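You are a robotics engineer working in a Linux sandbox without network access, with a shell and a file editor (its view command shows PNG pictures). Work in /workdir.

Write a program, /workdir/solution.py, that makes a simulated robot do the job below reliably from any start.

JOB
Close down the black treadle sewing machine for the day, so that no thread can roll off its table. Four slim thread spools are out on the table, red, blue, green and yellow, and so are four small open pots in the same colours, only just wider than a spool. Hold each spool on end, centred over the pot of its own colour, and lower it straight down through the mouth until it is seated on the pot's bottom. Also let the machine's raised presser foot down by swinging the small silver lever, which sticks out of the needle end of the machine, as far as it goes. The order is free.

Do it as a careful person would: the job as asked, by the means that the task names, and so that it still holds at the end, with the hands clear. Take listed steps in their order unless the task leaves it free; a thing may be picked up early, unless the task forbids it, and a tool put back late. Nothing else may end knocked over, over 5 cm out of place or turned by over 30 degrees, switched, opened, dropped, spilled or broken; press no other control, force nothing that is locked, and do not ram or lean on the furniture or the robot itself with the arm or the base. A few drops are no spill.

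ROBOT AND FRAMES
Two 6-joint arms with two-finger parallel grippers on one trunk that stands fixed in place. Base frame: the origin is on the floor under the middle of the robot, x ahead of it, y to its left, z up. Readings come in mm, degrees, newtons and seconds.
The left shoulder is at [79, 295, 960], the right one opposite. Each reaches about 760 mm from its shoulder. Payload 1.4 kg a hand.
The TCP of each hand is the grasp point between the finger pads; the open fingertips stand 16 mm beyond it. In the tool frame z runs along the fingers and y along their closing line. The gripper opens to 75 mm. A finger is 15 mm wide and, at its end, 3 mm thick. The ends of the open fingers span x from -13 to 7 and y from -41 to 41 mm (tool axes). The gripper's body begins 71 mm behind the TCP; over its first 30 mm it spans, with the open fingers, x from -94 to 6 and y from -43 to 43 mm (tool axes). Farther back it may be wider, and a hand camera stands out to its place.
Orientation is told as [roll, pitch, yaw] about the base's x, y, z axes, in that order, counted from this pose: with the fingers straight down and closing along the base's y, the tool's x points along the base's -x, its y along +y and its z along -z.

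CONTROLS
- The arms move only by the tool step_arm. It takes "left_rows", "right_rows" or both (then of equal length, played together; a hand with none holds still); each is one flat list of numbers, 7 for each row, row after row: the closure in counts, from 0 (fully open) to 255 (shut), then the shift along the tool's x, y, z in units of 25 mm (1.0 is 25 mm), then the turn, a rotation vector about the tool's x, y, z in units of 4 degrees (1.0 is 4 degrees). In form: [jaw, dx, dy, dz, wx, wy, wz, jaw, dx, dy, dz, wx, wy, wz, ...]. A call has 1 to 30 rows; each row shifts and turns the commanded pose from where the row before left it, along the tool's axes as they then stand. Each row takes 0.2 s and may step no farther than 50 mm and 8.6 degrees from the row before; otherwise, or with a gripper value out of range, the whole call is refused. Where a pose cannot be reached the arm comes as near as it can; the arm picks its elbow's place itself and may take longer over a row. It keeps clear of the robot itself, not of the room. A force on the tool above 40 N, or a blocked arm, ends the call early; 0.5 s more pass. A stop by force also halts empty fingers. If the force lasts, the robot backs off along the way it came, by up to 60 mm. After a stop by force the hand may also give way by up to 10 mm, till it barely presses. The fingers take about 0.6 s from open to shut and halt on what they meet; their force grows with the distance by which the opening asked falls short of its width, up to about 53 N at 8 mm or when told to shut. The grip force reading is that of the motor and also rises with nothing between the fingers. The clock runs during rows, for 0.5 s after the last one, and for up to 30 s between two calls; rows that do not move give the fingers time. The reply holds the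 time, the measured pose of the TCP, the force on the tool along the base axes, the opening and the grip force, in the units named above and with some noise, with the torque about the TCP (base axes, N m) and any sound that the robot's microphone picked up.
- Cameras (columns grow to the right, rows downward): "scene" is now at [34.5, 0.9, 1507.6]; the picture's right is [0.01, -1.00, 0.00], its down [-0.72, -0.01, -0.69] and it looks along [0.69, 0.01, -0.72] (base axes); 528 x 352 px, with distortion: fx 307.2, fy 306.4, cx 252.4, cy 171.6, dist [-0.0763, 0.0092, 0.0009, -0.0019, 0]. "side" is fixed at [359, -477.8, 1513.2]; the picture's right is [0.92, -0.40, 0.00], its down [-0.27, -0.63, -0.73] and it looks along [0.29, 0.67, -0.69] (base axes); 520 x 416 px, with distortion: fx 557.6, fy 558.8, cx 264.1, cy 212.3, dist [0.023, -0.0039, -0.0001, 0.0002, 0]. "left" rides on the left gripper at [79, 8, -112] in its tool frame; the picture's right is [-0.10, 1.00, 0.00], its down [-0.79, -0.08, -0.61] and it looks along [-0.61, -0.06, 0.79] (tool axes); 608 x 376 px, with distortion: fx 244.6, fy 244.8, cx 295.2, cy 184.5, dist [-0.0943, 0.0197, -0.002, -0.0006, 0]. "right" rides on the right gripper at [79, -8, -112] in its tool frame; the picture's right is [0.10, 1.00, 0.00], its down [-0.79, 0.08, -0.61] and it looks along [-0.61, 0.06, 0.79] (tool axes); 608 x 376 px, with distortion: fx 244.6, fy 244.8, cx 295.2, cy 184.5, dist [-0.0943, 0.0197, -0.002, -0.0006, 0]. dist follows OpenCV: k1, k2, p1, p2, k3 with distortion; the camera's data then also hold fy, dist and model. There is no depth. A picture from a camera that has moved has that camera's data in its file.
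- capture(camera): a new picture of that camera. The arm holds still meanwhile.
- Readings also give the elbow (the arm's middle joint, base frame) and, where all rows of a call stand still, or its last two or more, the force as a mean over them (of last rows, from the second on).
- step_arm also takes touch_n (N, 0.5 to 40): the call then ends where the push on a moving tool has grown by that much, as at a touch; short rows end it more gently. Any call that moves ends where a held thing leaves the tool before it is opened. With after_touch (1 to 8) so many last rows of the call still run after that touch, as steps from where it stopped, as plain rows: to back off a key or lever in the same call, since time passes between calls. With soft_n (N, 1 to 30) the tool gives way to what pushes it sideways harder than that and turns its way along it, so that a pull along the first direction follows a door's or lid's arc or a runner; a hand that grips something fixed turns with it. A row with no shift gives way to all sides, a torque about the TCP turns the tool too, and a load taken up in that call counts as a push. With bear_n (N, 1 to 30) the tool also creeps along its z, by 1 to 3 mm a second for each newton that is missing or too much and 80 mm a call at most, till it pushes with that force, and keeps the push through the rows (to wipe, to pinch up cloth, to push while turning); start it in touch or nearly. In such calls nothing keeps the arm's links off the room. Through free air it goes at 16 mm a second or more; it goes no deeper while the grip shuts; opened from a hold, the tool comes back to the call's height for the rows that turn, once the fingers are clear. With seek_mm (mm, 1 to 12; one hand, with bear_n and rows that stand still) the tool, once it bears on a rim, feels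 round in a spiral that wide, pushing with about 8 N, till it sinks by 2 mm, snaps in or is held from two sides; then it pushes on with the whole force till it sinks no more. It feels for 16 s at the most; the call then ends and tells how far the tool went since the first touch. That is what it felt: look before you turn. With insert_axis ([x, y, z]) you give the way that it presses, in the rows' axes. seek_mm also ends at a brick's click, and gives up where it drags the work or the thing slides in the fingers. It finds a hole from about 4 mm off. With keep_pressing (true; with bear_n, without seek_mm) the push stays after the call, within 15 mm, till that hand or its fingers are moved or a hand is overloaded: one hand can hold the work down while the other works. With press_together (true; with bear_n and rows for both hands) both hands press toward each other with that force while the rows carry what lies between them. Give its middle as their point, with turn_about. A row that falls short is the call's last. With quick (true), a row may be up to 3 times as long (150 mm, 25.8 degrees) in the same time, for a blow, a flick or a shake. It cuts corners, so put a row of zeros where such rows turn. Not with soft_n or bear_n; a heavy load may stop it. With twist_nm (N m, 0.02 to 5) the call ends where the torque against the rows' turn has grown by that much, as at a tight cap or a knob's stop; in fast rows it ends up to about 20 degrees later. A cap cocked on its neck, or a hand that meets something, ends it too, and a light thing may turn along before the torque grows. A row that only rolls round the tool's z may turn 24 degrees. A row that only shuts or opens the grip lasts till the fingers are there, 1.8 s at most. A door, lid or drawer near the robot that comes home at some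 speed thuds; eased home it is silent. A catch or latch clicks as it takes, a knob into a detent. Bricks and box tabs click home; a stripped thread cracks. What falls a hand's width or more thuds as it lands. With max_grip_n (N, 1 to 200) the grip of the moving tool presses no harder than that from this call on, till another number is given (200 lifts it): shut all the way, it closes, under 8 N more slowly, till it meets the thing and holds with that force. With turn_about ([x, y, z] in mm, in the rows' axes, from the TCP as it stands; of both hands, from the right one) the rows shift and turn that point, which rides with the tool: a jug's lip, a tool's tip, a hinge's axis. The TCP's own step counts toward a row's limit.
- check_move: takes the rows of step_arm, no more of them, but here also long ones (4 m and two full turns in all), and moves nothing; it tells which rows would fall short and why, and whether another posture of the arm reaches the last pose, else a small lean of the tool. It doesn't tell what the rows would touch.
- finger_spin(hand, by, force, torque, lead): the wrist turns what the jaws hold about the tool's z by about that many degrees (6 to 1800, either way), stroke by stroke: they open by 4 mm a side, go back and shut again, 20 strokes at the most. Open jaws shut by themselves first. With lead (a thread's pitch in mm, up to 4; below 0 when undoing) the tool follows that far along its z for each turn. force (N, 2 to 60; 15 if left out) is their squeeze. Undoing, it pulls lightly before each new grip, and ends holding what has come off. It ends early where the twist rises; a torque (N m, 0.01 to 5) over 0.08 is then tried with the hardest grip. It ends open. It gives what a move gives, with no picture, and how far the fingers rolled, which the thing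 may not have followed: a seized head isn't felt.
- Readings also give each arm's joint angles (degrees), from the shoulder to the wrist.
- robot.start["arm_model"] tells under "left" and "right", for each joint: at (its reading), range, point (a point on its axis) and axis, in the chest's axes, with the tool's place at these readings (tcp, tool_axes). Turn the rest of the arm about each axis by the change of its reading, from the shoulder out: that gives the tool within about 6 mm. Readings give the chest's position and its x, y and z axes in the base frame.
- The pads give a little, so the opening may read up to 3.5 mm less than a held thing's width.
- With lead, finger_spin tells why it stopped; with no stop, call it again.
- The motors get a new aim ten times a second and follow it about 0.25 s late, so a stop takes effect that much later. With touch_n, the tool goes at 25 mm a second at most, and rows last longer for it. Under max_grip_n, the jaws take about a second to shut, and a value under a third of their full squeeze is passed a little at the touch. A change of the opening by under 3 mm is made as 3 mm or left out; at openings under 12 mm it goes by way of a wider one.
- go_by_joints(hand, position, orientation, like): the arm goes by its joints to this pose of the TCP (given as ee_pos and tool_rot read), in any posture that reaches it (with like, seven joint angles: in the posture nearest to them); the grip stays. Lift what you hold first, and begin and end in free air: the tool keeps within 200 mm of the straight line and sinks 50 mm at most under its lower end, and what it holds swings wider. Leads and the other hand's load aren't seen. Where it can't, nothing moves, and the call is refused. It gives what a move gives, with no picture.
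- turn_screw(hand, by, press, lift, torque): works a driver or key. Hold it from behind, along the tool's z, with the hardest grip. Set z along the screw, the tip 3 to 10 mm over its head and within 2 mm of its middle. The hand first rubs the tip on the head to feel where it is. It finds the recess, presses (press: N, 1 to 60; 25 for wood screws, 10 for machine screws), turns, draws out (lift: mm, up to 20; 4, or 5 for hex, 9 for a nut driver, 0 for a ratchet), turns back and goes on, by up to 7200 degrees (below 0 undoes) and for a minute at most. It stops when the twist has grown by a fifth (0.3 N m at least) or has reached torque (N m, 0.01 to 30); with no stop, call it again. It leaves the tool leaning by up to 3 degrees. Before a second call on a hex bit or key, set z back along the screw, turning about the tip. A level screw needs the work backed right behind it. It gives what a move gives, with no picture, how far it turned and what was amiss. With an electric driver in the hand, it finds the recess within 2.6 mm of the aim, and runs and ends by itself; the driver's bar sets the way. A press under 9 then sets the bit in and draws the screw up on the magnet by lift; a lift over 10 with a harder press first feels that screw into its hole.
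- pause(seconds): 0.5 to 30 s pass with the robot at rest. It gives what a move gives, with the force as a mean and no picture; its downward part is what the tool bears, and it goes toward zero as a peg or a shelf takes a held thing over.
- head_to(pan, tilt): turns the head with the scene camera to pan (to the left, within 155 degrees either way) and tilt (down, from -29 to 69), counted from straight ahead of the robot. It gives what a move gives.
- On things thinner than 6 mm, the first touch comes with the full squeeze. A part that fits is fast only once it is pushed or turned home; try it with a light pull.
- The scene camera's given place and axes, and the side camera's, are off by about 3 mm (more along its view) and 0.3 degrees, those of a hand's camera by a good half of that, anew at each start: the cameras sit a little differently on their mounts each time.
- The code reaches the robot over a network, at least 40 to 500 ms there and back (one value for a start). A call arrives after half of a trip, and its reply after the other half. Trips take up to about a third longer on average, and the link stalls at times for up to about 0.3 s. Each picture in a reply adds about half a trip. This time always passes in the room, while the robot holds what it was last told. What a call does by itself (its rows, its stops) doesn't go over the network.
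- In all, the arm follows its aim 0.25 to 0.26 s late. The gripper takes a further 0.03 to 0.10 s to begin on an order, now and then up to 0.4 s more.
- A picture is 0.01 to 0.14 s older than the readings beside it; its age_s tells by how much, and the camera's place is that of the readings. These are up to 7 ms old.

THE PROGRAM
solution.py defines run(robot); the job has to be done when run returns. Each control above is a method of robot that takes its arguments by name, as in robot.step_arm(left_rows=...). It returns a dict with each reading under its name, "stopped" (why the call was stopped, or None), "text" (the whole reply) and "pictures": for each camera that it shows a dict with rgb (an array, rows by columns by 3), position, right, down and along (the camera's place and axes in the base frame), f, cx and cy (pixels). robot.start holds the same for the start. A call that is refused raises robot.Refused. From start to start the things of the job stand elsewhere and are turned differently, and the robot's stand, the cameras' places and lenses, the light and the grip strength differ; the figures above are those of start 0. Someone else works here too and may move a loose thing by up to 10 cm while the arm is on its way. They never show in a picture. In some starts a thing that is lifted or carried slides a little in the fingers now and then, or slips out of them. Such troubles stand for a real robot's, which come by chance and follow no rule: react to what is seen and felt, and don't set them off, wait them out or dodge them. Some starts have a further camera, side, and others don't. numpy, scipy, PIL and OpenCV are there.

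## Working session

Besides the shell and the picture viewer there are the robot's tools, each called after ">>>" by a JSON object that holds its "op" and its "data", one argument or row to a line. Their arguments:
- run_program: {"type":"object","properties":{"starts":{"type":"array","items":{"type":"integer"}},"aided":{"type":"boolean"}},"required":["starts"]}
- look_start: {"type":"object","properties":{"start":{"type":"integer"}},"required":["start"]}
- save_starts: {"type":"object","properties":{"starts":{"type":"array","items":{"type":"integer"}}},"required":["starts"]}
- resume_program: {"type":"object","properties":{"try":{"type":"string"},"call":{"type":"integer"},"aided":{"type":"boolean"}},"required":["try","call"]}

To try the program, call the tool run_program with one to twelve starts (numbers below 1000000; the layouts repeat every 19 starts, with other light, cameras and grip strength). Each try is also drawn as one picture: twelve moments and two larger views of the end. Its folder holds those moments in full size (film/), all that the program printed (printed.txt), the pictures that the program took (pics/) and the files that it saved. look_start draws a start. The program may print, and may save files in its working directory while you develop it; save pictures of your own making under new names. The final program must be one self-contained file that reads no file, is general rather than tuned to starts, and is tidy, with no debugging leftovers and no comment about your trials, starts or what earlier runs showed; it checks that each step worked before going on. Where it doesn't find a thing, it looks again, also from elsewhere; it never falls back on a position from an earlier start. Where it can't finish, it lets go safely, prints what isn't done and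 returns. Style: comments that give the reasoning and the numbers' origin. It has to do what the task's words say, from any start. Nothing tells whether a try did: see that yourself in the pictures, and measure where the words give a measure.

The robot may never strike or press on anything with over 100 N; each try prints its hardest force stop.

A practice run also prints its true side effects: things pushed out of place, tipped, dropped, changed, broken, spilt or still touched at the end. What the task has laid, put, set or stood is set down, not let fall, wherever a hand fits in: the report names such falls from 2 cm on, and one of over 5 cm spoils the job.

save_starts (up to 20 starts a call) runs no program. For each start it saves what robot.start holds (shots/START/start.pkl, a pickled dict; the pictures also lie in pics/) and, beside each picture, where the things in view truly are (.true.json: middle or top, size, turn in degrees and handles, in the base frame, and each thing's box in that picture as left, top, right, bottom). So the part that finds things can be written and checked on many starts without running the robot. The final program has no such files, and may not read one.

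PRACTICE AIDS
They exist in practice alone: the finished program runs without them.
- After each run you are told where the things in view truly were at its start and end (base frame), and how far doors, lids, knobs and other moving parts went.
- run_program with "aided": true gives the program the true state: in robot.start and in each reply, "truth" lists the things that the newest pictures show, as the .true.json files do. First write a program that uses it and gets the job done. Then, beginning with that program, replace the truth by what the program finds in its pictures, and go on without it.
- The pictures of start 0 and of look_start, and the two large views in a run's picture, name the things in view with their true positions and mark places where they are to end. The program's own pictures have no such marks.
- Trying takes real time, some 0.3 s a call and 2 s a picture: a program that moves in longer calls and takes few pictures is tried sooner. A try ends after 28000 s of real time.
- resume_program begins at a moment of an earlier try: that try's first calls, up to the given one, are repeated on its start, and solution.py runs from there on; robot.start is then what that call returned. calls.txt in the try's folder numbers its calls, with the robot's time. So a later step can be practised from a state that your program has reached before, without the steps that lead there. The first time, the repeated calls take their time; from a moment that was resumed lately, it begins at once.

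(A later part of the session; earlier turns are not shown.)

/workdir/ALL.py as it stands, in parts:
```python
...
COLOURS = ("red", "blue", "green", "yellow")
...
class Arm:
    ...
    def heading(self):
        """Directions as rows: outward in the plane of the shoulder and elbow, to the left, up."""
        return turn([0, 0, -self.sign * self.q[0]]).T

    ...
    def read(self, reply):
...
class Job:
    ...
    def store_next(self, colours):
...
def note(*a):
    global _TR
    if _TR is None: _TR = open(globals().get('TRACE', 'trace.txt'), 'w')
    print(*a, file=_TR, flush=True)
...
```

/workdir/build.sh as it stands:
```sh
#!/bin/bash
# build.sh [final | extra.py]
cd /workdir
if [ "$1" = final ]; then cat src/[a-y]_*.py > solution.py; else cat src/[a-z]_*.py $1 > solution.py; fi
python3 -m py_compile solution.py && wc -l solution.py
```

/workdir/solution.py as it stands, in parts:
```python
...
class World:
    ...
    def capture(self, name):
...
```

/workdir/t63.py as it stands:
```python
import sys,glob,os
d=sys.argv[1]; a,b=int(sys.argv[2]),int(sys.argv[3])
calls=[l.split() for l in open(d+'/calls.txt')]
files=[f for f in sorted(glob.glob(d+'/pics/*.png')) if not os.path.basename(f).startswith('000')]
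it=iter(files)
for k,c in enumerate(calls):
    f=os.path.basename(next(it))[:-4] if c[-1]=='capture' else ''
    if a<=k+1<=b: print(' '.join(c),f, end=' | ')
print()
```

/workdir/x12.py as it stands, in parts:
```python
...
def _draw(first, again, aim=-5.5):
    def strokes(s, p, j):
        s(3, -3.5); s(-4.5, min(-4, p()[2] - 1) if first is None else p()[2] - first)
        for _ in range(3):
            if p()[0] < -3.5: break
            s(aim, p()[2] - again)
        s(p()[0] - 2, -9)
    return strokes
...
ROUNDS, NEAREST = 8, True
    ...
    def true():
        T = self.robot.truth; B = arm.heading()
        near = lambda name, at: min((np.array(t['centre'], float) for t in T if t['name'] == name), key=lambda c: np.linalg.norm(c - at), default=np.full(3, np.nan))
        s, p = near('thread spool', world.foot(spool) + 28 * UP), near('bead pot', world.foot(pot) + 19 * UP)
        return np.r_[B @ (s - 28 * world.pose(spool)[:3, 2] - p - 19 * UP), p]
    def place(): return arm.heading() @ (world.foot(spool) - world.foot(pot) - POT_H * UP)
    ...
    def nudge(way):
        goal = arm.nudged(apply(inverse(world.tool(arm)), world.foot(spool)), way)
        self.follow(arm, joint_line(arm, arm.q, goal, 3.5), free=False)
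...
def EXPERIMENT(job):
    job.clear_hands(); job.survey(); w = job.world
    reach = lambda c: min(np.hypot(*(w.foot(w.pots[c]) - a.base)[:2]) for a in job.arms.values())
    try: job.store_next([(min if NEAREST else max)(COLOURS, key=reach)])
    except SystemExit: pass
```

```bash
cd /workdir; cat x13.py; echo ------; cat x12.py; echo -----; cat t62.py
```

```text
# ======== experiment: the real entry, many times, at the nearest and the farthest pot
import json
_e2, _rise = Job.enter, Job.rise
MISSES = [0]
def _crise(self, *a): MISSES[0] += 1; return _rise(self, *a)
Job.rise = _crise
def _renter(self, arm, spool, pot, watch0):
    world = self.world; home = world.foot(pot).copy(); watch = lambda: self.watch([spool, pot]); out = []
    for k in range(14):
        MISSES[0] = 0; before = world.foot(pot).copy()
        _e2(self, arm, spool, pot, watch)
        out.append('%d(%.0f)' % (MISSES[0] + 1, (arm.heading() @ (world.foot(pot) - before))[0]))
        back = (home - world.foot(pot)) * [1, 1, 0]; z = world.foot(spool)[2] - TABLE - POT_H
        if np.linalg.norm(back) > 4:
            self.slide(arm, shifted(world.tool(arm), back + min(0, -10 - z) * UP), 4, free=False)
            pot.anchor = shifted(pot.anchor, back); world.loosen(pot, 2 * World.STANDING)
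        self.rise(arm, 20 + TABLE + POT_H - world.foot(spool)[2]); world.loosen(pot, World.STANDING); watch()
        self.travel(arm, within_reach(world, arm, self.upright(arm, spool, world.foot(pot) + CARRY * UP)))
    print(arm.side, spool.colour, 'reach %.0f' % np.hypot(*(home - arm.base)[:2]), *out)
    _e2(self, arm, spool, pot, watch)
Job.enter = _renter
def EXPERIMENT(job):
    job.clear_hands(); job.survey(); w = job.world
    reach = lambda c: min(np.hypot(*(w.foot(w.pots[c]) - a.base)[:2]) for a in job.arms.values())
    for pick in (min, max): job.store_next([pick(COLOURS, key=reach)])
------

# ======== experiment: many entries with one spool, by variants
def _joint(job, arm, spool, j, axis, mm):
    w = job.world; point = apply(inverse(w.tool(arm)), w.foot(spool))
    J = jacobian(lambda q: arm.heading() @ apply(arm.fk(q), point), arm.q, (j,))[1]
    goal = arm.q.copy(); goal[j] += mm / J[axis, j]
    job.follow(arm, joint_line(arm, arm.q, goal, 3.5), free=False)
def _draw(first, again, aim=-5.5):
    def strokes(s, p, j):
        s(3, -3.5); s(-4.5, min(-4, p()[2] - 1) if first is None else p()[2] - first)
        for _ in range(3):
            if p()[0] < -3.5: break
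            s(aim, p()[2] - again)
        s(p()[0] - 2, -9)
    return strokes
VARIANTS = {'again3': (7, _draw(None, 3)), 'again1': (7, _draw(None, 1)), 'light': (7, _draw(1.5, 1)), 'light10': (10, _draw(1.5, 1))}
ROUNDS, NEAREST = 8, True
_e2 = Job.enter
def _venter(self, arm, spool, pot, watch0):
    world = self.world; home = world.foot(pot).copy()
    watch = lambda: self.watch([spool, pot])
    def true():
        T = self.robot.truth; B = arm.heading()
        near = lambda name, at: min((np.array(t['centre'], float) for t in T if t['name'] == name), key=lambda c: np.linalg.norm(c - at), default=np.full(3, np.nan))
        s, p = near('thread spool', world.foot(spool) + 28 * UP), near('bead pot', world.foot(pot) + 19 * UP)
        return np.r_[B @ (s - 28 * world.pose(spool)[:3, 2] - p - 19 * UP), p]
    def place(): return arm.heading() @ (world.foot(spool) - world.foot(pot) - POT_H * UP)
    def leaning(at):
        foot = world.foot(pot) + POT_H * UP + at @ arm.heading()
        return frame(foot, turn(-lean * arm.heading()[1])) @ shifted(self.upright(arm, spool, foot), -foot)
    def nudge(way):
        goal = arm.nudged(apply(inverse(world.tool(arm)), world.foot(spool)), way)
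        self.follow(arm, joint_line(arm, arm.q, goal, 3.5), free=False)
    def steer(o, u): nudge(([o, 0, u] - place()) * [1, 0, 1]); seq.append(true())
    def joint(j, axis, mm): _joint(self, arm, spool, j, axis, mm); seq.append(true())
    least = entry(world, arm, self.upright(arm, spool, home), home)[0]
    note('Q', arm.side, spool.colour, arm.q, 'reach', np.hypot(*(home - arm.base)[:2]).round(), 'least', least)
    for name in list(VARIANTS) * ROUNDS:
        lean, strokes = VARIANTS[name]; lean = max(lean, least)
        start = np.array([4, 0, 7])
        self.slide(arm, leaning(start), pace=6)
        for _ in range(5):
            watch()
            miss, askew = start - place(), world.pose(spool)[:3, 2] @ arm.heading()[1]
            if (abs(miss) > [3.5, 3, 5]).any() or abs(askew) > 0.05: self.slide(arm, leaning(start), pace=6)
            elif abs(miss[1]) > 0.45: nudge(miss * [0, 1, 0])
            else: break
        else: watch()
        seq = [true()]
        strokes(steer, place, joint)
        world.loosen(pot, 3 * World.STANDING); watch()
        if -4.5 < place()[2] < -2.5:
            nudge([-4, 0, -5]); seq.append(true()); world.loosen(pot, 2 * World.STANDING); watch()
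        ok = place()[2] < -4.5
        note('TRY', json.dumps([name, bool(ok), [np.r_[v[:3], (arm.heading() @ (v[3:] - seq[0][3:]))[:2]].round(1).tolist() for v in seq]]))
        if ok:
            back = (home - world.foot(pot)) * [1, 1, 0]
            if np.linalg.norm(back) > 4:
                self.slide(arm, shifted(world.tool(arm), back + min(0, -10 - place()[2]) * UP), 4, free=False)
                pot.anchor = shifted(pot.anchor, back); world.loosen(pot, 2 * World.STANDING)
        self.rise(arm, 20 - place()[2]); world.loosen(pot, World.STANDING); watch()
        self.travel(arm, within_reach(world, arm, self.upright(arm, spool, world.foot(pot) + CARRY * UP)))
    _e2(self, arm, spool, pot, watch)
    raise SystemExit
Job.enter = _venter
import json
def EXPERIMENT(job):
    job.clear_hands(); job.survey(); w = job.world
    reach = lambda c: min(np.hypot(*(w.foot(w.pots[c]) - a.base)[:2]) for a in job.arms.values())
    try: job.store_next([(min if NEAREST else max)(COLOURS, key=reach)])
    except SystemExit: pass
-----
import sys,glob,json,numpy as np,collections
A=collections.defaultdict(list)
for run in [a for a in sys.argv[1:] if a[0]!='-']:
  for d in sorted(glob.glob(f'runs/{run}_*')):
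    L=open(d+'/trace.txt').read().split('\n'); T=[json.loads(l[4:]) for l in L if l.startswith('TRY')]
    print(d[-11:], [l for l in L if l.startswith('Q ')][0][2:90], '|', ' '.join(n+':'+''.join('+' if t[1] else '-' for t in T if t[0]==n) for n in dict.fromkeys(t[0] for t in T)))
    for t in T: A[t[0]].append(t+[d])
for n,T in A.items():
    ok=[t for t in T if t[1]]; no=[t for t in T if not t[1]]
    print(n,len(ok),'/',len(T),'drag ok %.1f'%np.mean([t[2][-1][3] for t in ok]),'fail',np.round(np.mean([t[2][-1][3] for t in no]),1) if no else '')
if '-v' in sys.argv:
    for n,T in A.items():
        for t in [t for t in T if not t[1]][:5]: print(n,t[3][-6:],' > '.join('%.0f,%.1f,%.0f p%.0f'%tuple(v[:4]) for v in t[2]))
```

```bash
cd /workdir && grep -n "^==" r_219850.txt | head -40; awk '/== put right green/,/== confirm/' r_219850.txt | grep -v "LOOK left" | sed -e 's/LOOK right.*| rel/rel/' -e 's/F \[.*//' | cut -c1-130 | head -150
```

```text
1:== clear_hands
6:== survey
15:== take left red spool -26.3 30
34:== put left red spool red pot
39:== enter (from log) red spool
59:== confirm_seated red spool ['left', 'right']
65:== take right blue spool 36.3 35
84:== put right blue spool blue pot
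89:== enter (from log) blue spool
113:== confirm_seated blue spool ['right', 'left']
119:== take right green spool 28.8 40
137:== put right green spool green pot
142:== enter (from log) green spool
== put right green spool green pot
119 go_b R 0  t0 [592.56, -9.2, 885.06] 
120 step R 21  t0 [571.84, -67.34, 883.39] 
121 rel [-0.9  0.7 25.8] tilt [-0.5  0.3] inhand [-3.7  0.2  1.5] 0.3s
== enter (from log) green spool
123 step R 1  t0 [569.81, -68.9, 865.83] 
124 rel [ 4.  -0.7 10. ] tilt [-7.7 -0. ] inhand [-3.9  0.1  1.2] 0.2s
      steps 1 pot [573.8 -64.1 760. ] spool [577.4 -63.3 807.9]
126 step R 1  t0 [569.84, -70.01, 864.24] 
127 rel [ 3.2 -0.4  8.4] tilt [-7.5 -0.4] inhand [-4.   0.1  1. ] 0.2s
      steps 1 pot [573.8 -64.2 760. ] spool [576.6 -63.5 806.5]
129 step R 1  t0 [568.51, -70.16, 862.55] 
130 rel [1.6 0.3 7. ] tilt [-7.1 -0.7] inhand [-4.1  0.1  0.9] 0.2s
      steps 1 pot [573.8 -64.3 760. ] spool [574.9 -63.4 805. ]
132 step R 1  t0 [568.51, -70.16, 862.55] 
133 step R 1  t0 [568.51, -70.16, 862.55] 
134 step R 1  t0 [568.51, -70.16, 862.55] 
135 step R 1  t0 [563.6, -71.43, 855.67] 
136 rel [-8.4  1.   0.5] tilt [-6.5 -0.7] inhand [-4.1  0.2  1. ] 0.2s
      steps 4 pot [578.  -62.5 760. ] spool [569.9 -64.9 798.5]
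138 step R 1  t0 [563.6, -71.43, 855.67] 
139 step R 1  t0 [570.83, -70.47, 861.43] 
140 rel [ 1.8 -2.5  6.5] tilt [-10.1   0.3] inhand [-4.2  0.2  0.9] 0.2s
      steps 2 pot [578.1 -62.4 760. ] spool [580.5 -64.  804.5]
142 step R 1  t0 [569.74, -70.49, 859.87] 
143 rel [ 0.3 -0.3  4.9] tilt [-9.7 -0.9] inhand [-4.3  0.2  0.9] 0.2s
      steps 1 pot [578.2 -62.4 760. ] spool [578.6 -62.5 802.9]
145 step R 1  t0 [571.69, -68.47, 860.96] 
146 rel [ 3.2 -1.   6.2] tilt [-9.9 -0.1] inhand [-4.3  0.2  0.9] 0.2s
      steps 1 pot [578.2 -62.3 760. ] spool [581.5 -62.  804.3]
148 step R 1  t0 [571.47, -68.45, 861.16] 
149 rel [2.7 0.  6.3] tilt [-9.5 -0.8] inhand [-4.5  0.2  0.9] 0.4s
      steps 1 pot [578.2 -62.3 760. ] spool [580.4 -61.3 804.4]
151 step R 1  t0 [571.47, -68.45, 861.16] 
152 step R 1  t0 [571.47, -68.45, 861.16] 
153 step R 1  t0 [571.47, -68.45, 861.16] 
154 step R 1  t0 [567.48, -71.22, 855.96] 
155 rel [-5.9  0.7  1.5] tilt [-8.6 -1.1] inhand [-4.5  0.2  0.9] 0.2s
      steps 4 pot [581.3 -61.2 760. ] spool [575.6 -63.  799.5]
157 step R 1  t0 [567.48, -71.22, 855.96] 
158 step R 1  t0 [575.58, -66.75, 862.9] 
159 rel [ 4.2 -1.1  8.2] tilt [-10.  -0.] inhand [-4.6  0.2  0.8] 0.2s
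      steps 2 pot [581.3 -61.1 760. ] spool [585.6 -60.4 806.2]
161 step R 1  t0 [575.37, -66.37, 865.4] 
162 rel [ 4.5  0.4 10.8] tilt [-10.3  -0.9] inhand [-4.5  0.2  0.9] 0.2s
      steps 1 pot [581.3 -61.1 760. ] spool [585.3 -58.9 808.8]
164 step R 1  t0 [575.37, -66.37, 865.4] 
165 step R 1  t0 [575.37, -66.37, 865.4] 
166 step R 1  t0 [575.37, -66.37, 865.4] 
167 step R 1  t0 [570.43, -69.38, 856.09] 
168 rel [-5.6  0.4  1.5] tilt [-8.9 -1. ] inhand [-4.4  0.2  1. ] 0.2s
      steps 4 pot [584.2 -59.9 760. ] spool [578.9 -61.8 799.5]
170 step R 1  t0 [570.43, -69.38, 856.09] 
171 step R 1  t0 [576.74, -66.95, 862.31] 
172 rel [ 1.5 -1.3  7.3] tilt [-9.7 -0.3] inhand [-4.5  0.2  0.8] 0.2s
      steps 2 pot [584.1 -59.9 760. ] spool [586.  -60.5 805.4]
174 step R 1  t0 [576.58, -67.87, 864.28] 
175 rel [ 0.9 -0.9  9.6] tilt [-9.6 -0.8] inhand [-4.7  0.2  0.7] 0.2s
      steps 1 pot [584.1 -60.  760. ] spool [585.4 -60.4 807.6]
177 step R 1  t0 [576.58, -67.87, 864.28] 
178 step R 1  t0 [576.58, -67.87, 864.28] 
179 step R 1  t0 [576.58, -67.87, 864.28] 
180 step R 1  t0 [575.55, -69.31, 856.04] 
181 rel [-4.2 -1.2  0.2] tilt [-8.8 -0.8] inhand [-3.6  0.3  2. ] 0.4s
      steps 4 pot [587.4 -59.  760. ] spool [583.9 -61.9 798.2]
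183 step R 1  t0 [575.55, -69.31, 856.04] 
184 step R 1  t0 [582.65, -64.97, 862.56] 
185 rel [ 4.6 -1.3  7.4] tilt [-9.9 -0.1] inhand [-4.3  0.3  1. ] 0.2s
      steps 2 pot [587.3 -59.  760. ] spool [592.5 -58.  805.4]
187 step R 1  t0 [581.92, -65.66, 862.18] 
188 rel [ 3.9 -0.   7.4] tilt [-10.3  -0.8] inhand [-4.3  0.3  0.9] 0.2s
      steps 1 pot [587.3 -59.  760. ] spool [591.  -57.4 805.4]
190 step R 1  t0 [581.92, -65.66, 862.18] 
191 step R 1  t0 [581.92, -65.66, 862.18] 
192 step R 1  t0 [581.92, -65.66, 862.18] 
193 step R 1  t0 [579.21, -68.55, 856.08] 
194 rel [-2.7 -1.6  1.5] tilt [-9.4 -0.8] inhand [-4.2  0.3  0.9] 0.2s
      steps 4 pot [589.1 -58.1 760. ] spool [586.9 -60.9 799.4]
196 step R 1  t0 [579.21, -68.55, 856.08] 
197 step R 1  t0 [584.11, -64.93, 861.87] 
198 rel [ 3.6 -2.5  6.9] tilt [-9.9  0.4] inhand [-4.3  0.3  1. ] 0.2s
      steps 2 pot [589.1 -58.1 760. ] spool [593.6 -58.8 804.8]
200 step R 1  t0 [584.73, -63.05, 862.97] 
201 rel [ 5.1 -1.   7.8] tilt [-10.1   0.3] inhand [-4.2  0.4  1.1] 0.2s
      steps 1 pot [589.1 -58.1 760. ] spool [594.  -56.9 805.7]
203 step R 1  t0 [585.44, -62.38, 866.68] 
204 rel [ 6.5  1.3 11.3] tilt [-10.4  -0.9] inhand [-4.1  0.3  1.2] 0.2s
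      steps 1 pot [589.  -58.1 760. ] spool [593.8 -54.5 809.4]
206 step R 1  t0 [585.44, -62.38, 866.68] 
207 step R 1  t0 [585.44, -62.38, 866.68] 
208 step R 1  t0 [585.44, -62.38, 866.68] 
209 step R 1  t0 [579.26, -65.76, 855.99] 
210 rel [-5.7  1.1  1. ] tilt [-8.5 -1.1] inhand [-4.1  0.4  1.1] 0.2s
      steps 4 pot [592.3 -56.7 760. ] spool [586.5 -58.2 799. ]
212 step R 1  t0 [579.26, -65.76, 855.99] 
213 step R 1  t0 [587.59, -63.54, 862.93] 
214 rel [ 3.6 -0.9  7.7] tilt [-9.9 -0.2] inhand [-4.1  0.3  1.1] 0.2s
      steps 2 pot [592.3 -56.7 760. ] spool [595.7 -56.1 805.7]
216 step R 1  t0 [587.59, -63.54, 862.93] 
217 step R 1  t0 [587.59, -63.54, 862.93] 
218 step R 1  t0 [587.59, -63.54, 862.93] 
219 step R 1  t0 [583.32, -65.64, 855.75] 
220 rel [-7.  -0.9  0.7] tilt [-8.6 -0.4] inhand [-4.2  0.3  1.2] 0.2s
      steps 4 pot [596.9 -54.6 760. ] spool [591.2 -58.2 798.7]
222 step R 1  t0 [583.32, -65.64, 855.75] 
223 step R 1  t0 [591.35, -62.04, 861.55] 
224 rel [ 2.5 -2.6  5.9] tilt [-9.9  0.5] inhand [-4.   0.3  1.3] 0.2s
      steps 2 pot [597.  -54.5 760. ] spool [600.3 -56.  804. ]
226 step R 1  t0 [591.15, -60.59, 864.48] 
227 rel [ 3.2 -0.3  9.2] tilt [-10.2  -0.7] inhand [-4.3  0.3  1. ] 0.2s
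      steps 1 pot [597.  -54.5 760. ] spool [599.8 -53.5 807.3]
229 step R 1  t0 [591.15, -60.59, 864.48] 
230 step R 1  t0 [591.15, -60.59, 864.48] 
231 step R 1  t0 [591.15, -60.59, 864.48] 
232 step R 1  t0 [588.47, -64.29, 856.28] 
233 rel [-4.4 -1.4  1.3] tilt [-9.1 -1. ] inhand [-4.2  0.4  1. ] 0.2s
      steps 4 pot [599.3 -53.2 760. ] spool [595.6 -56.4 799.3]
235 step R 1  t0 [588.47, -64.29, 856.28] 
236 step R 1  t0 [586.6, -65.67, 879.37] 
237 rel [-7.5 -1.8 23.1] tilt [-8.1 -1. ] inhand [-3.8  0.4  1.6] 0.2s
239 LOOK scene gp18/19 M65/65 | rel [-7.6 -1.8 23.5] tilt [-8.1 -1. ] inhand [-3.9  0.4  1.3] 0.1s
      steps 2 pot [599.3 -53.1 760. ] spool [593.1 -57.9 821.5]
   est rs[437.   35.7 763.4] bs[502.7 -12.2 763.5] gs[593.1 -57.9 821.5] ys[665.3 -97.6 760. ] rp[436.   35.8 760. ] bp[502.5 -13.
WALL 44 cpu 39 {'step_arm': (109, 0), 'go_by_joints': (14, 0), 'head_to': (1, 0), 'capture': (115, 2)}
```

```bash
cd /workdir && python3 - <<'E'
s=open('x12.py').read()
s=s.replace("VARIANTS = {'again3': (7, _draw(None, 3)), 'again1': (7, _draw(None, 1)), 'light': (7, _draw(1.5, 1)), 'light10': (10, _draw(1.5, 1))}\nROUNDS, NEAREST = 8, True",
"VARIANTS = {'v5_7': (7, _draw(None, 1)), 'v5_10': (10, _draw(None, 1)), 'again3_10': (10, _draw(None, 3)), 'light10': (10, _draw(1.5, 1))}\nROUNDS, NEAREST = 6, True")
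s=s.replace("job.store_next([(min if NEAREST else max)(COLOURS, key=reach)])","job.store_next(['green'])")
s=s.replace("def EXPERIMENT(job):\n","def EXPERIMENT(job):\n    global plan\n    _p = plan; plan = lambda w, c, arms: _p(w, c, [job.arms['right']])\n")
s=s.replace("def steer(o, u): nudge(([o, 0, u] - place()) * [1, 0, 1]); seq.append(true())",
"def steer(o, u):\n        p0, q0 = place(), arm.q.copy(); nudge(([o, 0, u] - place()) * [1, 0, 1]); seq.append(true())\n        note('   STEP', name, 'aim %.1f %.1f' % (o, u), 'est', p0, '>', place(), 'true', seq[-1][:3], 'pot', (arm.heading() @ (seq[-1][3:] - seq[0][3:])), 'dq', (arm.q - q0)[[1, 2, 3]] * 10, 'lag', (arm.command - arm.q)[[1, 2, 3]] * 10)")
open('x15.py','w').write(s)
E
./build.sh x15.py
```

```text
1921 solution.py
```

>>> {"op": "run_program", "data": {
  "starts": [219850],
  "aided": true
}}

```text
start 219850: the program ran to its end; ended at 773 s after 461 calls; force stops 0; side effects: spare spool is still touched; picture: runs/042_start219850/film.png
truly, at the start (base frame, mm): thread spool middle [473.0, 98.0, 788.0], turned 24.0 degrees; bead pot middle [443.0, 35.0, 779.0], turned -114.0 degrees; thread spool middle [537.0, 46.0, 788.0], turned 12.0 degrees; bead pot middle [513.0, -5.0, 779.0], turned 85.0 degrees; thread spool middle [598.0, -8.0, 788.0], turned 88.0 degrees; bead pot middle [580.0, -66.0, 779.0], turned 173.0 degrees; thread spool middle [673.0, -100.0, 788.0], turned -13.0 degrees; bead pot middle [653.0, -165.0, 779.0], turned -96.0 degrees; treadle machine foot lever middle [687.0, 124.0, 847.0], turned to 50.0 degrees (shut 0.0, open 50.0); red sash middle [254.0, 277.0, 727.0], its own corners [[176.0, 273.0, 605.0], [292.0, 156.0, 761.0], [386.0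, 224.0, 762.0], [258.0, 350.0, 627.0]], 54% lying open; tied bundle middle [436.0, 390.0, 798.0], turned -45.0 degrees; treadle machine needle bar middle [718.0, 103.0, 881.0], slid to 0.0 (shut 0.0, open 28.0)
truly, at the end (base frame, mm): thread spool middle [473.0, 98.0, 788.0], turned 24.0 degrees; bead pot middle [443.0, 35.0, 779.0], turned -114.0 degrees; thread spool middle [537.0, 46.0, 788.0], turned 12.0 degrees; bead pot middle [513.0, -5.0, 779.0], turned 85.0 degrees; thread spool middle [570.0, -68.0, 820.0], turned 87.0 degrees; bead pot middle [572.0, -67.0, 779.0], turned -166.0 degrees; thread spool middle [673.0, -100.0, 788.0], turned -13.0 degrees; bead pot middle [653.0, -165.0, 779.0], turned -96.0 degrees; treadle machine foot lever middle [687.0, 124.0, 847.0], turned to 50.0 degrees (shut 0.0, open 50.0); bobbin middle [767.0, -32.0, 771.0], turned -45.0 degrees; rag ball middle [709.0, 257.0, 799.0], turned -45.0 degrees; treadle machine needle bar middle [718.0, 103.0, 881.0], slid to 0.0 (shut 0.0, open 28.0); tied bundle middle [436.0, 390.0, 798.0], turned -45.0 degrees; treadle machine presser foot middle [728.0, 114.0, 787.0], slid to 11.5 (shut 0.0, open 12.0); thread cop middle [782.0, -205.0, 876.0], turned -45.0 degrees; thread cop middle [787.0, -205.0, 831.0], turned -45.0 degrees
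truly, parts that move: treadle machine foot lever turns from 0 (shut) to 50 (open) degrees: 50 at the start, 50 to 50 on the way, 50 at the end; treadle machine needle bar slides from 0 (shut) to 28 (open) mm: 0 at the start, 0 to 0 on the way, 0 at the end; treadle machine presser foot slides from 0 (shut) to 12 (open) mm: 11.5 at the start, 11.5 to 11.5 on the way, 11.5 at the end
```

```bash
cd /workdir && cp final_v5.py solution.py && R=$(ls runs | tail -1) && python3 t62.py ${R%%_*} -v; grep "STEP\|^TRY" runs/$R/trace.txt | sed 's/^\(TRY [^[]*\[[^[]*\).*/\1/' | cut -c1-190 | head -70
```

```text
start219850 right green [24.1 42.2 76.4 20.  89.6  2.8] reach 565.0 least 7 | v5_7:++++++ v5_10:++++-+ again3_10:++++++ light10:++-+++
v5_7 6 / 6 drag ok -7.1 fail 
v5_10 5 / 6 drag ok -7.6 fail 1.3
again3_10 6 / 6 drag ok -9.3 fail 
light10 5 / 6 drag ok -7.1 fail -1.8
v5_10 219850 4,1.2,8 p0 > 5,0.8,0 p1 > -0,1.0,0 p0 > -4,1.3,2 p0 > -0,1.0,0 p1
light10 219850 6,0.5,10 p0 > 3,0.3,0 p0 > -1,0.2,1 p-2 > -1,0.2,1 p-2 > -1,0.2,1 p-3 > 1,0.4,0 p-2
   STEP v5_7 aim 3.0 -3.5 est [ 3.9 -0.1  8. ] > [ 6.1  0.9 -0.1] true [4.6 0.4 0.2] pot [ 0.9 -0.4  0. ] dq [14.1 -6.1 -5.3] lag [-0.7  1.2  4.2]
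   STEP v5_7 aim -4.5 -4.0 est [ 6.1  0.9 -0.1] > [-4.5  0.4 -3.4] true [-0.3  0.2 -2.9] pot [-4.1  0.7  0. ] dq [-12.7  24.6  -3.5] lag [-0.5 -2.6  2.4]
   STEP v5_7 aim -6.5 -9.0 est [-4.5  0.4 -3.4] > [-8.  -0.1 -9.4] true [-0.1 -1.2 -9.9] pot [-8.1  1.4  0. ] dq [4.2 2.9 0.7] lag [-0.9 -2.  -1.8]
TRY ["v5_7", true, 
   STEP v5_10 aim 3.0 -3.5 est [ 2.2 -0.4  6.3] > [ 5.4  0.4 -1.5] true [ 0.1 -0.4 -1.6] pot [5.8 0.7 0. ] dq [ 17.  -13.    0.8] lag [-3.2  4.8 -1.6]
   STEP v5_10 aim -4.5 -4.0 est [ 5.4  0.4 -1.5] > [-4.8 -0.7 -3.7] true [-0.3 -0.4 -3.7] pot [-4.1  0.7  0. ] dq [-12.6  21.    0.3] lag [-1.4 -0.7 -1.1]
   STEP v5_10 aim -6.8 -9.0 est [-4.8 -0.7 -3.7] > [-7.7 -0.1 -9.5] true [ 0.6  0.1 -8.7] pot [-7.6  0.1  0. ] dq [5.3 0.  2.9] lag [-2.4  0.5 -3.7]
TRY ["v5_10", true, 
   STEP again3_10 aim 3.0 -3.5 est [2.3 0.2 5.6] > [ 4.  -0.2  0.5] true [2.9 0.6 0.4] pot [ 0.9 -0.4  0. ] dq [ 9.4 -4.5 -3.3] lag [ 2.9 -2.9  2.8]
   STEP again3_10 aim -4.5 -4.0 est [ 4.  -0.2  0.5] > [-4.8 -0.2 -2.3] true [-0.2 -0.4 -1.7] pot [-5.   1.1  0. ] dq [-9.2 16.5  1.4] lag [ 0.2 -0.6 -1.9]
   STEP again3_10 aim -6.8 -9.0 est [-4.8 -0.2 -2.3] > [-7.2  0.8 -8.6] true [ 0.8  0.  -8.7] pot [-8.5  0.5  0. ] dq [ 5.9  1.3 -0.4] lag [-1.2 -1.5 -0.1]
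TRY ["again3_10", true, 
   STEP light10 aim 3.0 -3.5 est [3.4 0.  5.9] > [ 4.  -0.7 -0.2] true [4.5 0.  0.4] pot [0. 0. 0.] dq [10.3 -6.1  1. ] lag [ 0.9  0.7 -1.4]
   STEP light10 aim -4.5 -1.7 est [ 4.  -0.7 -0.2] > [-5.8 -1.7 -2.6] true [ 0.5 -0.5 -1.7] pot [-6.3  0.6  0. ] dq [-11.5  19.7   0.7] lag [-1.9 -1.9 -1.1]
   STEP light10 aim -7.8 -9.0 est [-5.8 -1.7 -2.6] > [-8.5 -1.6 -9.4] true [ 0.1 -0.6 -8.8] pot [-8.5  0.5  0. ] dq [6.4 1.  0.3] lag [-2.  -1.2 -0.7]
TRY ["light10", true, 
   STEP v5_7 aim 3.0 -3.5 est [ 1.6 -0.3  6.4] > [ 2.2  0.3 -1.3] true [ 1.6 -0.4 -0.8] pot [1.3 0.5 0. ] dq [13.  -7.6  1.2] lag [ 2.3 -2.3 -2.2]
   STEP v5_7 aim -4.5 -4.0 est [ 2.2  0.3 -1.3] > [-4.2  0.9 -3.5] true [ 0.4  0.  -3.9] pot [-4.1  0.7  0. ] dq [-7.  13.8 -1. ] lag [-1.3 -0.8  0.1]
   STEP v5_7 aim -6.2 -9.0 est [-4.2  0.9 -3.5] > [ -6.6  -0.5 -10. ] true [ 0.   0.  -9.9] pot [-6.3  0.6  0. ] dq [6.6 0.  0.9] lag [-3.2  0.4 -1.9]
TRY ["v5_7", true, 
   STEP v5_10 aim 3.0 -3.5 est [ 4.5 -0.4  8.2] > [6.2 0.2 0.3] true [5.1 0.9 0.4] pot [1.3 0.5 0. ] dq [13.6 -5.8 -4. ] lag [-0.5  1.7  2.5]
   STEP v5_10 aim -4.5 -4.0 est [6.2 0.2 0.3] > [-5.5  0.2 -2.3] true [ 0.7 -0.7 -2.7] pot [-5.9  1.5  0. ] dq [-14.8  25.1  -0.9] lag [ 2.4 -4.1 -0.6]
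   STEP v5_10 aim -7.5 -9.0 est [-5.5  0.2 -2.3] > [-8.3 -0.1 -8.7] true [ 0.4 -0.7 -8.7] pot [-8.1  1.4  0. ] dq [ 4.7  4.8 -4.3] lag [ 0.6 -5.2  2.8]
TRY ["v5_10", true, 
   STEP again3_10 aim 3.0 -3.5 est [2.1 0.3 5.3] > [5.4 0.9 0. ] true [4.2 1.2 0.4] pot [ 1.8 -0.8  0. ] dq [12.2 -8.  -3.9] lag [ 0.4 -0.1  2.8]
   STEP again3_10 aim -4.5 -4.0 est [5.4 0.9 0. ] > [-5.7  0.5 -4.6] true [ 0.2 -1.6 -3.7] pot [-5.9  1.5  0. ] dq [-10.7  22.7  -1.2] lag [-0.9 -3.4  0.1]
   STEP again3_10 aim -7.7 -9.0 est [-5.7  0.5 -4.6] > [-7.5  0.9 -8.2] true [ 0.5 -0.7 -7.7] pot [-8.1  1.4  0. ] dq [ 1.7  4.7 -4.2] lag [ 0.  -3.7  3.2]
TRY ["again3_10", true, 
   STEP light10 aim 3.0 -3.5 est [ 1.9 -0.1  4.4] > [ 2.   0.3 -2.1] true [ 1.3  0.3 -1.7] pot [1.3 0.5 0. ] dq [ 9.8 -3.5 -1.4] lag [ 1.8 -4.3  0.3]
   STEP light10 aim -4.5 -3.6 est [ 2.   0.3 -2.1] > [-5.   0.8 -4.3] true [-0.4 -0.2 -3.7] pot [-4.1  0.7  0. ] dq [-7.7 14.1  0.1] lag [-2.3 -0.8 -1.2]
   STEP light10 aim -7.0 -9.0 est [-5.   0.8 -4.3] > [-7.5  1.1 -8.3] true [ 0.3 -0.6 -7.7] pot [-7.2  1.   0. ] dq [ 1.9  4.2 -1.9] lag [ 0.3 -3.3  0.8]
TRY ["light10", true, 
   STEP v5_7 aim 3.0 -3.5 est [ 3.1 -0.3  7. ] > [4.8 0.  0. ] true [ 3.1 -0.1  0.2] pot [ 0.9 -0.4  0. ] dq [13.  -8.4 -0.1] lag [ 0.6  1.7 -1.8]
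   STEP v5_7 aim -4.5 -4.0 est [4.8 0.  0. ] > [-3.9 -1.7 -2.9] true [ 0.1 -1.  -1.9] pot [-4.1  0.7  0. ] dq [-10.4  21.   -3.8] lag [-0.  -2.6  2. ]
   STEP v5_7 aim -5.9 -9.0 est [-3.9 -1.7 -2.9] > [ -7.   -1.5 -10. ] true [ 0.1 -0.2 -9.9] pot [-7.6  0.1  0. ] dq [ 7.1 -0.6  3.1] lag [-2.6  0.7 -5. ]
TRY ["v5_7", true, 
   STEP v5_10 aim 3.0 -3.5 est [3.4 0.2 8. ] > [4.5 0.7 0.2] true [2.8 0.8 0.4] pot [ 1.8 -0.8  0. ] dq [13.2 -6.5 -1.5] lag [ 1.7 -0.7 -0.1]
   STEP v5_10 aim -4.5 -4.0 est [4.5 0.7 0.2] > [-4.4  0.9 -3.1] true [-0.6 -1.1 -2.7] pot [-3.7  1.6  0. ] dq [-9.1 17.9 -0.3] lag [-0.5 -1.2 -1.3]
   STEP v5_10 aim -6.4 -9.0 est [-4.4  0.9 -3.1] > [-5.8  0.8 -8.2] true [ 0.8  0.3 -7.7] pot [-6.3  0.6  0. ] dq [ 5.8 -0.7  0.4] lag [-1.4  0.3 -2. ]
TRY ["v5_10", true, 
   STEP again3_10 aim 3.0 -3.5 est [ 2.9 -0.1  4.4] > [ 6.6  0.1 -0.9] true [ 3.5 -0.6 -0.6] pot [3.6 0.6 0. ] dq [12.1 -6.  -7.8] lag [-2.1  0.4  6.4]
   STEP again3_10 aim -4.5 -4.0 est [ 6.6  0.1 -0.9] > [-4.9 -0.1 -3.8] true [-0.1 -0.3 -3.7] pot [-4.1  0.7  0. ] dq [-13.7  24.5  -1.1] lag [-1.2 -1.7 -0.4]
   STEP again3_10 aim -6.9 -9.0 est [-4.9 -0.1 -3.8] > [ -9.2  -0.1 -11. ] true [  1.2  -1.1 -10.7] pot [-9.4  0.9  0. ] dq [4.9 3.1 1.9] lag [-2.1 -2.4 -3.3]
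TRY ["again3_10", true, 
   STEP light10 aim 3.0 -3.5 est [ 6.8 -0.   9.9] > [ 3.2 -0.6 -0. ] true [3.4 0.3 0.3] pot [0. 0. 0.] dq [10.1 -1.5  4.1] lag [ 1.7  1.  -5.3]
   STEP light10 aim -4.5 -1.5 est [ 3.2 -0.6 -0. ] > [-3.3 -0.7  0.8] true [-1.2  0.2  1.3] pot [-1.8  0.8  0. ] dq [-11.7  15.7  -1. ] lag [-0.  -0.2 -0.3]
   STEP light10 aim -5.5 -0.2 est [-3.3 -0.7  0.8] > [-3.4  0.2  0.9] true [-1.2  0.2  1.3] pot [-1.8  0.8  0. ] dq [-0.3  0.2  0.1] lag [-3.4  3.2 -1.3]
   STEP light10 aim -5.5 -0.1 est [-3.4  0.2  0.9] > [-4.7  0.8  1. ] true [-1.3  0.2  1.3] pot [-2.7  1.2  0. ] dq [-1.8  2.   0.9] lag [-1.7  1.  -2.1]
   STEP light10 aim -6.7 -9.0 est [-4.7  0.8  1. ] > [-1.1  0.8 -0.7] true [1.  0.4 0.3] pot [-1.8  0.8  0. ] dq [ 7.9 -8.1 -1.2] lag [ 2.4  5.2 -0. ]
TRY ["light10", false, 
   STEP v5_7 aim 3.0 -3.5 est [3.2 0.1 8.2] > [4.7 0.4 0.2] true [3.6 0.8 0.2] pot [1.3 0.5 0. ] dq [13.5 -6.2 -2.9] lag [ 1.8 -1.5  1.8]
   STEP v5_7 aim -4.5 -4.0 est [4.7 0.4 0.2] > [-1.9  1.5 -0.7] true [-0.5 -0.8  0.2] pot [-0.5  1.3  0. ] dq [-10.   17.5  -4.4] lag [ 0.2 -0.4  3.3]
   STEP v5_7 aim -5.5 -1.7 est [-1.9  1.5 -0.7] > [-6.7  1.6 -1.9] true [-0.8 -0.8 -1.9] pot [-5.   1.1  0. ] dq [-4.5  6.4  4.3] lag [-1.4  0.1 -5.4]
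   STEP v5_7 aim -8.7 -9.0 est [-6.7  1.6 -1.9] > [-7.2  0.6 -6.7] true [-1.  -0.8 -6.9] pot [-5.9  1.5  0. ] dq [ 6.3 -1.2 -1.2] lag [-0.3 -0.   0.1]
TRY ["v5_7", true, 
   STEP v5_10 aim 3.0 -3.5 est [4.1 0.3 7.3] > [ 5.1  0.  -0. ] true [ 5.6 -0.3  0.4] pot [0.4 0.9 0. ] dq [12.  -5.4 -2.1] lag [0.5 0.2 1. ]
   STEP v5_10 aim -4.5 -4.0 est [ 5.1  0.  -0. ] > [-2.4  1.  -0.2] true [-0.9  0.3  0.4] pot [-0.5  1.3  0. ] dq [-11.8  17.4  -0.9] lag [ 0.9  0.6 -0.2]
   STEP v5_10 aim -5.5 -1.2 est [-2.4  1.  -0.2] > [-5.4  0.9 -0.6] true [-1.5 -0.7 -0.7] pot [-3.7  1.6  0. ] dq [-4.   6.5 -0.1] lag [-0.9 -1.3 -1. ]
   STEP v5_10 aim -7.4 -9.0 est [-5.4  0.9 -0.6] > [-7.   0.7 -8.4] true [ 0.4 -0.6 -8.7] pot [-6.8  1.9  0. ] dq [ 9.8 -2.7  1.2] lag [-1.8  0.6 -2.3]
TRY ["v5_10", true, 
   STEP again3_10 aim 3.0 -3.5 est [ 6.4  0.1 10.4] > [ 4.2  1.1 -0.1] true [4.9 0.7 0.4] pot [0. 0. 0.] dq [11.7  0.2 -2.8] lag [ 1.6 -1.5  1.2]
   STEP again3_10 aim -4.5 -4.0 est [ 4.2  1.1 -0.1] > [-0.3  1.9 -0.6] true [0.6 0.5 0.4] pot [0. 0. 0.] dq [ -8.9  18.6 -11.9] lag [-0.7 -2.  10.3]
   STEP again3_10 aim -5.5 -3.6 est [-0.3  1.9 -0.6] > [-7.1  1.9 -3.4] true [-0.2 -0.4 -2.7] pot [-5.9  1.5  0. ] dq [-6.4 13.4 -0.3] lag [ 1.  -4.2 -1.4]
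   STEP again3_10 aim -9.1 -9.0 est [-7.1  1.9 -3.4] > [-11.4   2.2 -10.4] true [ 0.4 -0.8 -9.7] pot [-11.3   1.7   0. ] dq [ 3.7  6.4 -2.6] lag [ 0.1 -6.2  0.9]
TRY ["again3_10", true, 
   STEP light10 aim 3.0 -3.5 est [ 3.5 -0.1  6.1] > [ 3.6  0.5 -0.8] true [ 3.6  0.3 -0.6] pot [0. 0. 0.] dq [10.7 -5.4  1. ] lag [ 1.5 -1.  -2.1]
   STEP light10 aim -4.5 -2.3 est [ 3.6  0.5 -0.8] > [-3.8  0.8 -1.5] true [-1.1  0.  -0.7] pot [-3.1  0.3  0. ] dq [-10.2  15.    1.1] lag [-1.7  0.6 -2.2]
   STEP light10 aim -5.8 -9.0 est [-3.8  0.8 -1.5] > [-4.5  0.3 -7.7] true [ 0.8  0.2 -7.7] pot [-5.4  0.2  0. ] dq [ 8.3 -1.8 -1. ] lag [-1.3 -0.2 -0.1]
TRY ["light10", true, 
   STEP v5_7 aim 3.0 -3.5 est [ 4.  -0.4  7.4] > [ 4.5 -0.4 -0.6] true [ 4.  -0.4  0.2] pot [ 0.9 -0.4  0. ] dq [13.1 -7.1  0.7] lag [-0.   1.3 -2. ]
```

```bash
cd /workdir; cat > x16.py <<'E'
import numpy as np
def run(robot):
    r = robot.start; c = robot.capture(camera='right')
    g = [(x['name'][-3:], x['centre'], x.get('tilt')) for x in c.get('truth') or [] if 'centre' in x and np.hypot(x['centre'][0] - 582, x['centre'][1] + 62) < 45]
    print(r.get('right_ee_pos'), r.get('right_tool_rot'), r.get('right_joint angles'), r.get('right_wrist_force'), g)
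E
cp x16.py solution.py
```

```text
(no output)
```

>>> {"op": "resume_program", "data": {
  "try": "038_start219850",
  "call": 164,
  "aided": true
}}

```text
start 219850: the program ran to its end; ended at 268 s after 1 calls; force stops 0; side effects: spare spool is still touched; picture: runs/043_start219850/film.png
truly, at the start (base frame, mm): thread spool middle [473.0, 98.0, 788.0], turned 24.0 degrees; bead pot middle [443.0, 35.0, 779.0], turned -114.0 degrees; thread spool middle [537.0, 46.0, 788.0], turned 12.0 degrees; bead pot middle [513.0, -5.0, 779.0], turned 85.0 degrees; thread spool middle [598.0, -8.0, 788.0], turned 88.0 degrees; bead pot middle [580.0, -66.0, 779.0], turned 173.0 degrees; thread spool middle [673.0, -100.0, 788.0], turned -13.0 degrees; bead pot middle [653.0, -165.0, 779.0], turned -96.0 degrees; treadle machine foot lever middle [687.0, 124.0, 847.0], turned to 50.0 degrees (shut 0.0, open 50.0); red sash middle [254.0, 277.0, 727.0], its own corners [[176.0, 273.0, 605.0], [292.0, 156.0, 761.0], [386.0, 224.0, 762.0], [258.0, 350.0, 627.0]], 54% lying open; tied bundle middle [436.0, 390.0, 798.0], turned -45.0 degrees; treadle machine needle bar middle [718.0, 103.0, 881.0], slid to 0.0 (shut 0.0, open 28.0)
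truly, at the end (base frame, mm): thread spool middle [441.0, 36.0, 792.0], turned 16.0 degrees; bead pot middle [440.0, 36.0, 779.0], turned -109.0 degrees; thread spool middle [508.0, -13.0, 792.0], turned 8.0 degrees; bead pot middle [508.0, -13.0, 779.0], turned 89.0 degrees; thread spool middle [586.0, -63.0, 826.0], turned 81.0 degrees; bead pot middle [589.0, -63.0, 779.0], turned 174.0 degrees; thread spool middle [673.0, -100.0, 788.0], turned -13.0 degrees; bead pot middle [653.0, -165.0, 779.0], turned -96.0 degrees; treadle machine foot lever middle [687.0, 124.0, 847.0], turned to 50.0 degrees (shut 0.0, open 50.0); tied bundle middle [436.0, 390.0, 798.0], turned -45.0 degrees; bobbin middle [767.0, -32.0, 771.0], turned -45.0 degrees; treadle machine needle bar middle [718.0, 103.0, 881.0], slid to 0.0 (shut 0.0, open 28.0); treadle machine presser foot middle [728.0, 114.0, 787.0], slid to 11.5 (shut 0.0, open 12.0); thread cop middle [782.0, -205.0, 876.0], turned -45.0 degrees; thread cop middle [787.0, -205.0, 831.0], turned -45.0 degrees; thread cop middle [757.0, -246.0, 831.0], turned -45.0 degrees
truly, parts that move: treadle machine foot lever turns from 0 (shut) to 50 (open) degrees: 50 at the start, 50 to 50 on the way, 50 at the end; treadle machine needle bar slides from 0 (shut) to 28 (open) mm: 0 at the start, 0 to 0 on the way, 0 at the end; treadle machine presser foot slides from 0 (shut) to 12 (open) mm: 11.5 at the start, 11.5 to 11.5 on the way, 11.5 at the end
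[576.5, -68.0, 853.6] [9.5, -50.2, 10.6] [23.7, 39.5, 0.0, 93.8, -4.1, 90.6, 8.3] [-5.0, -1.5, -1.4] [('ool', [586.0, -63.0, 826.0], 10), ('pot', [589.0, -63.0, 779.0], 0)]
```

>>> {"op": "resume_program", "data": {
  "try": "038_start219850",
  "call": 165,
  "aided": true
}}

```text
start 219850: the program ran to its end; ended at 271 s after 1 calls; force stops 0; side effects: spare spool is still touched; picture: runs/044_start219850/film.png
truly, at the start (base frame, mm): thread spool middle [473.0, 98.0, 788.0], turned 24.0 degrees; bead pot middle [443.0, 35.0, 779.0], turned -114.0 degrees; thread spool middle [537.0, 46.0, 788.0], turned 12.0 degrees; bead pot middle [513.0, -5.0, 779.0], turned 85.0 degrees; thread spool middle [598.0, -8.0, 788.0], turned 88.0 degrees; bead pot middle [580.0, -66.0, 779.0], turned 173.0 degrees; thread spool middle [673.0, -100.0, 788.0], turned -13.0 degrees; bead pot middle [653.0, -165.0, 779.0], turned -96.0 degrees; treadle machine foot lever middle [687.0, 124.0, 847.0], turned to 50.0 degrees (shut 0.0, open 50.0); red sash middle [254.0, 277.0, 727.0], its own corners [[176.0, 273.0, 605.0], [292.0, 156.0, 761.0], [386.0, 224.0, 762.0], [258.0, 350.0, 627.0]], 54% lying open; tied bundle middle [436.0, 390.0, 798.0], turned -45.0 degrees; treadle machine needle bar middle [718.0, 103.0, 881.0], slid to 0.0 (shut 0.0, open 28.0)
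truly, at the end (base frame, mm): thread spool middle [441.0, 36.0, 792.0], turned 16.0 degrees; bead pot middle [440.0, 36.0, 779.0], turned -109.0 degrees; thread spool middle [508.0, -13.0, 792.0], turned 8.0 degrees; bead pot middle [508.0, -13.0, 779.0], turned 89.0 degrees; thread spool middle [581.0, -66.0, 828.0], turned 81.0 degrees; bead pot middle [589.0, -63.0, 779.0], turned 174.0 degrees; thread spool middle [673.0, -100.0, 788.0], turned -13.0 degrees; bead pot middle [653.0, -165.0, 779.0], turned -96.0 degrees; treadle machine foot lever middle [687.0, 124.0, 847.0], turned to 50.0 degrees (shut 0.0, open 50.0); tied bundle middle [436.0, 390.0, 798.0], turned -45.0 degrees; bobbin middle [767.0, -32.0, 771.0], turned -45.0 degrees; treadle machine needle bar middle [718.0, 103.0, 881.0], slid to 0.0 (shut 0.0, open 28.0); treadle machine presser foot middle [728.0, 114.0, 787.0], slid to 11.5 (shut 0.0, open 12.0); thread cop middle [782.0, -205.0, 876.0], turned -45.0 degrees; thread cop middle [787.0, -205.0, 831.0], turned -45.0 degrees; thread cop middle [757.0, -246.0, 831.0], turned -45.0 degrees
truly, parts that move: treadle machine foot lever turns from 0 (shut) to 50 (open) degrees: 50 at the start, 50 to 50 on the way, 50 at the end; treadle machine needle bar slides from 0 (shut) to 28 (open) mm: 0 at the start, 0 to 0 on the way, 0 at the end; treadle machine presser foot slides from 0 (shut) to 12 (open) mm: 11.5 at the start, 11.5 to 11.5 on the way, 11.5 at the end
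[571.1, -69.7, 855.4] [9.5, -49.9, 10.7] [23.8, 38.3, 0.0, 95.3, -4.1, 90.6, 8.3] [-1.9, -0.4, 0.7] [('ool', [581.0, -66.0, 828.0], 10), ('pot', [589.0, -63.0, 779.0], 0)]
```

```bash
cd /workdir && cp final_v5.py solution.py; python3 t63.py runs/038_start219850 157 171
```

```text
157 258.3 s step_arm  | 158 260.5 s step_arm  | 159 260.6 s capture 188_right | 160 261.0 s capture 189_left | 161 263.9 s step_arm  | 162 264.1 s capture 191_right | 163 264.5 s capture 192_left | 164 267.8 s step_arm  | 165 270.6 s step_arm  | 166 272.7 s step_arm  | 167 275.5 s step_arm  | 168 275.6 s capture 198_right | 169 276.0 s capture 199_left | 170 278.4 s step_arm  | 171 280.6 s step_arm  | 
```

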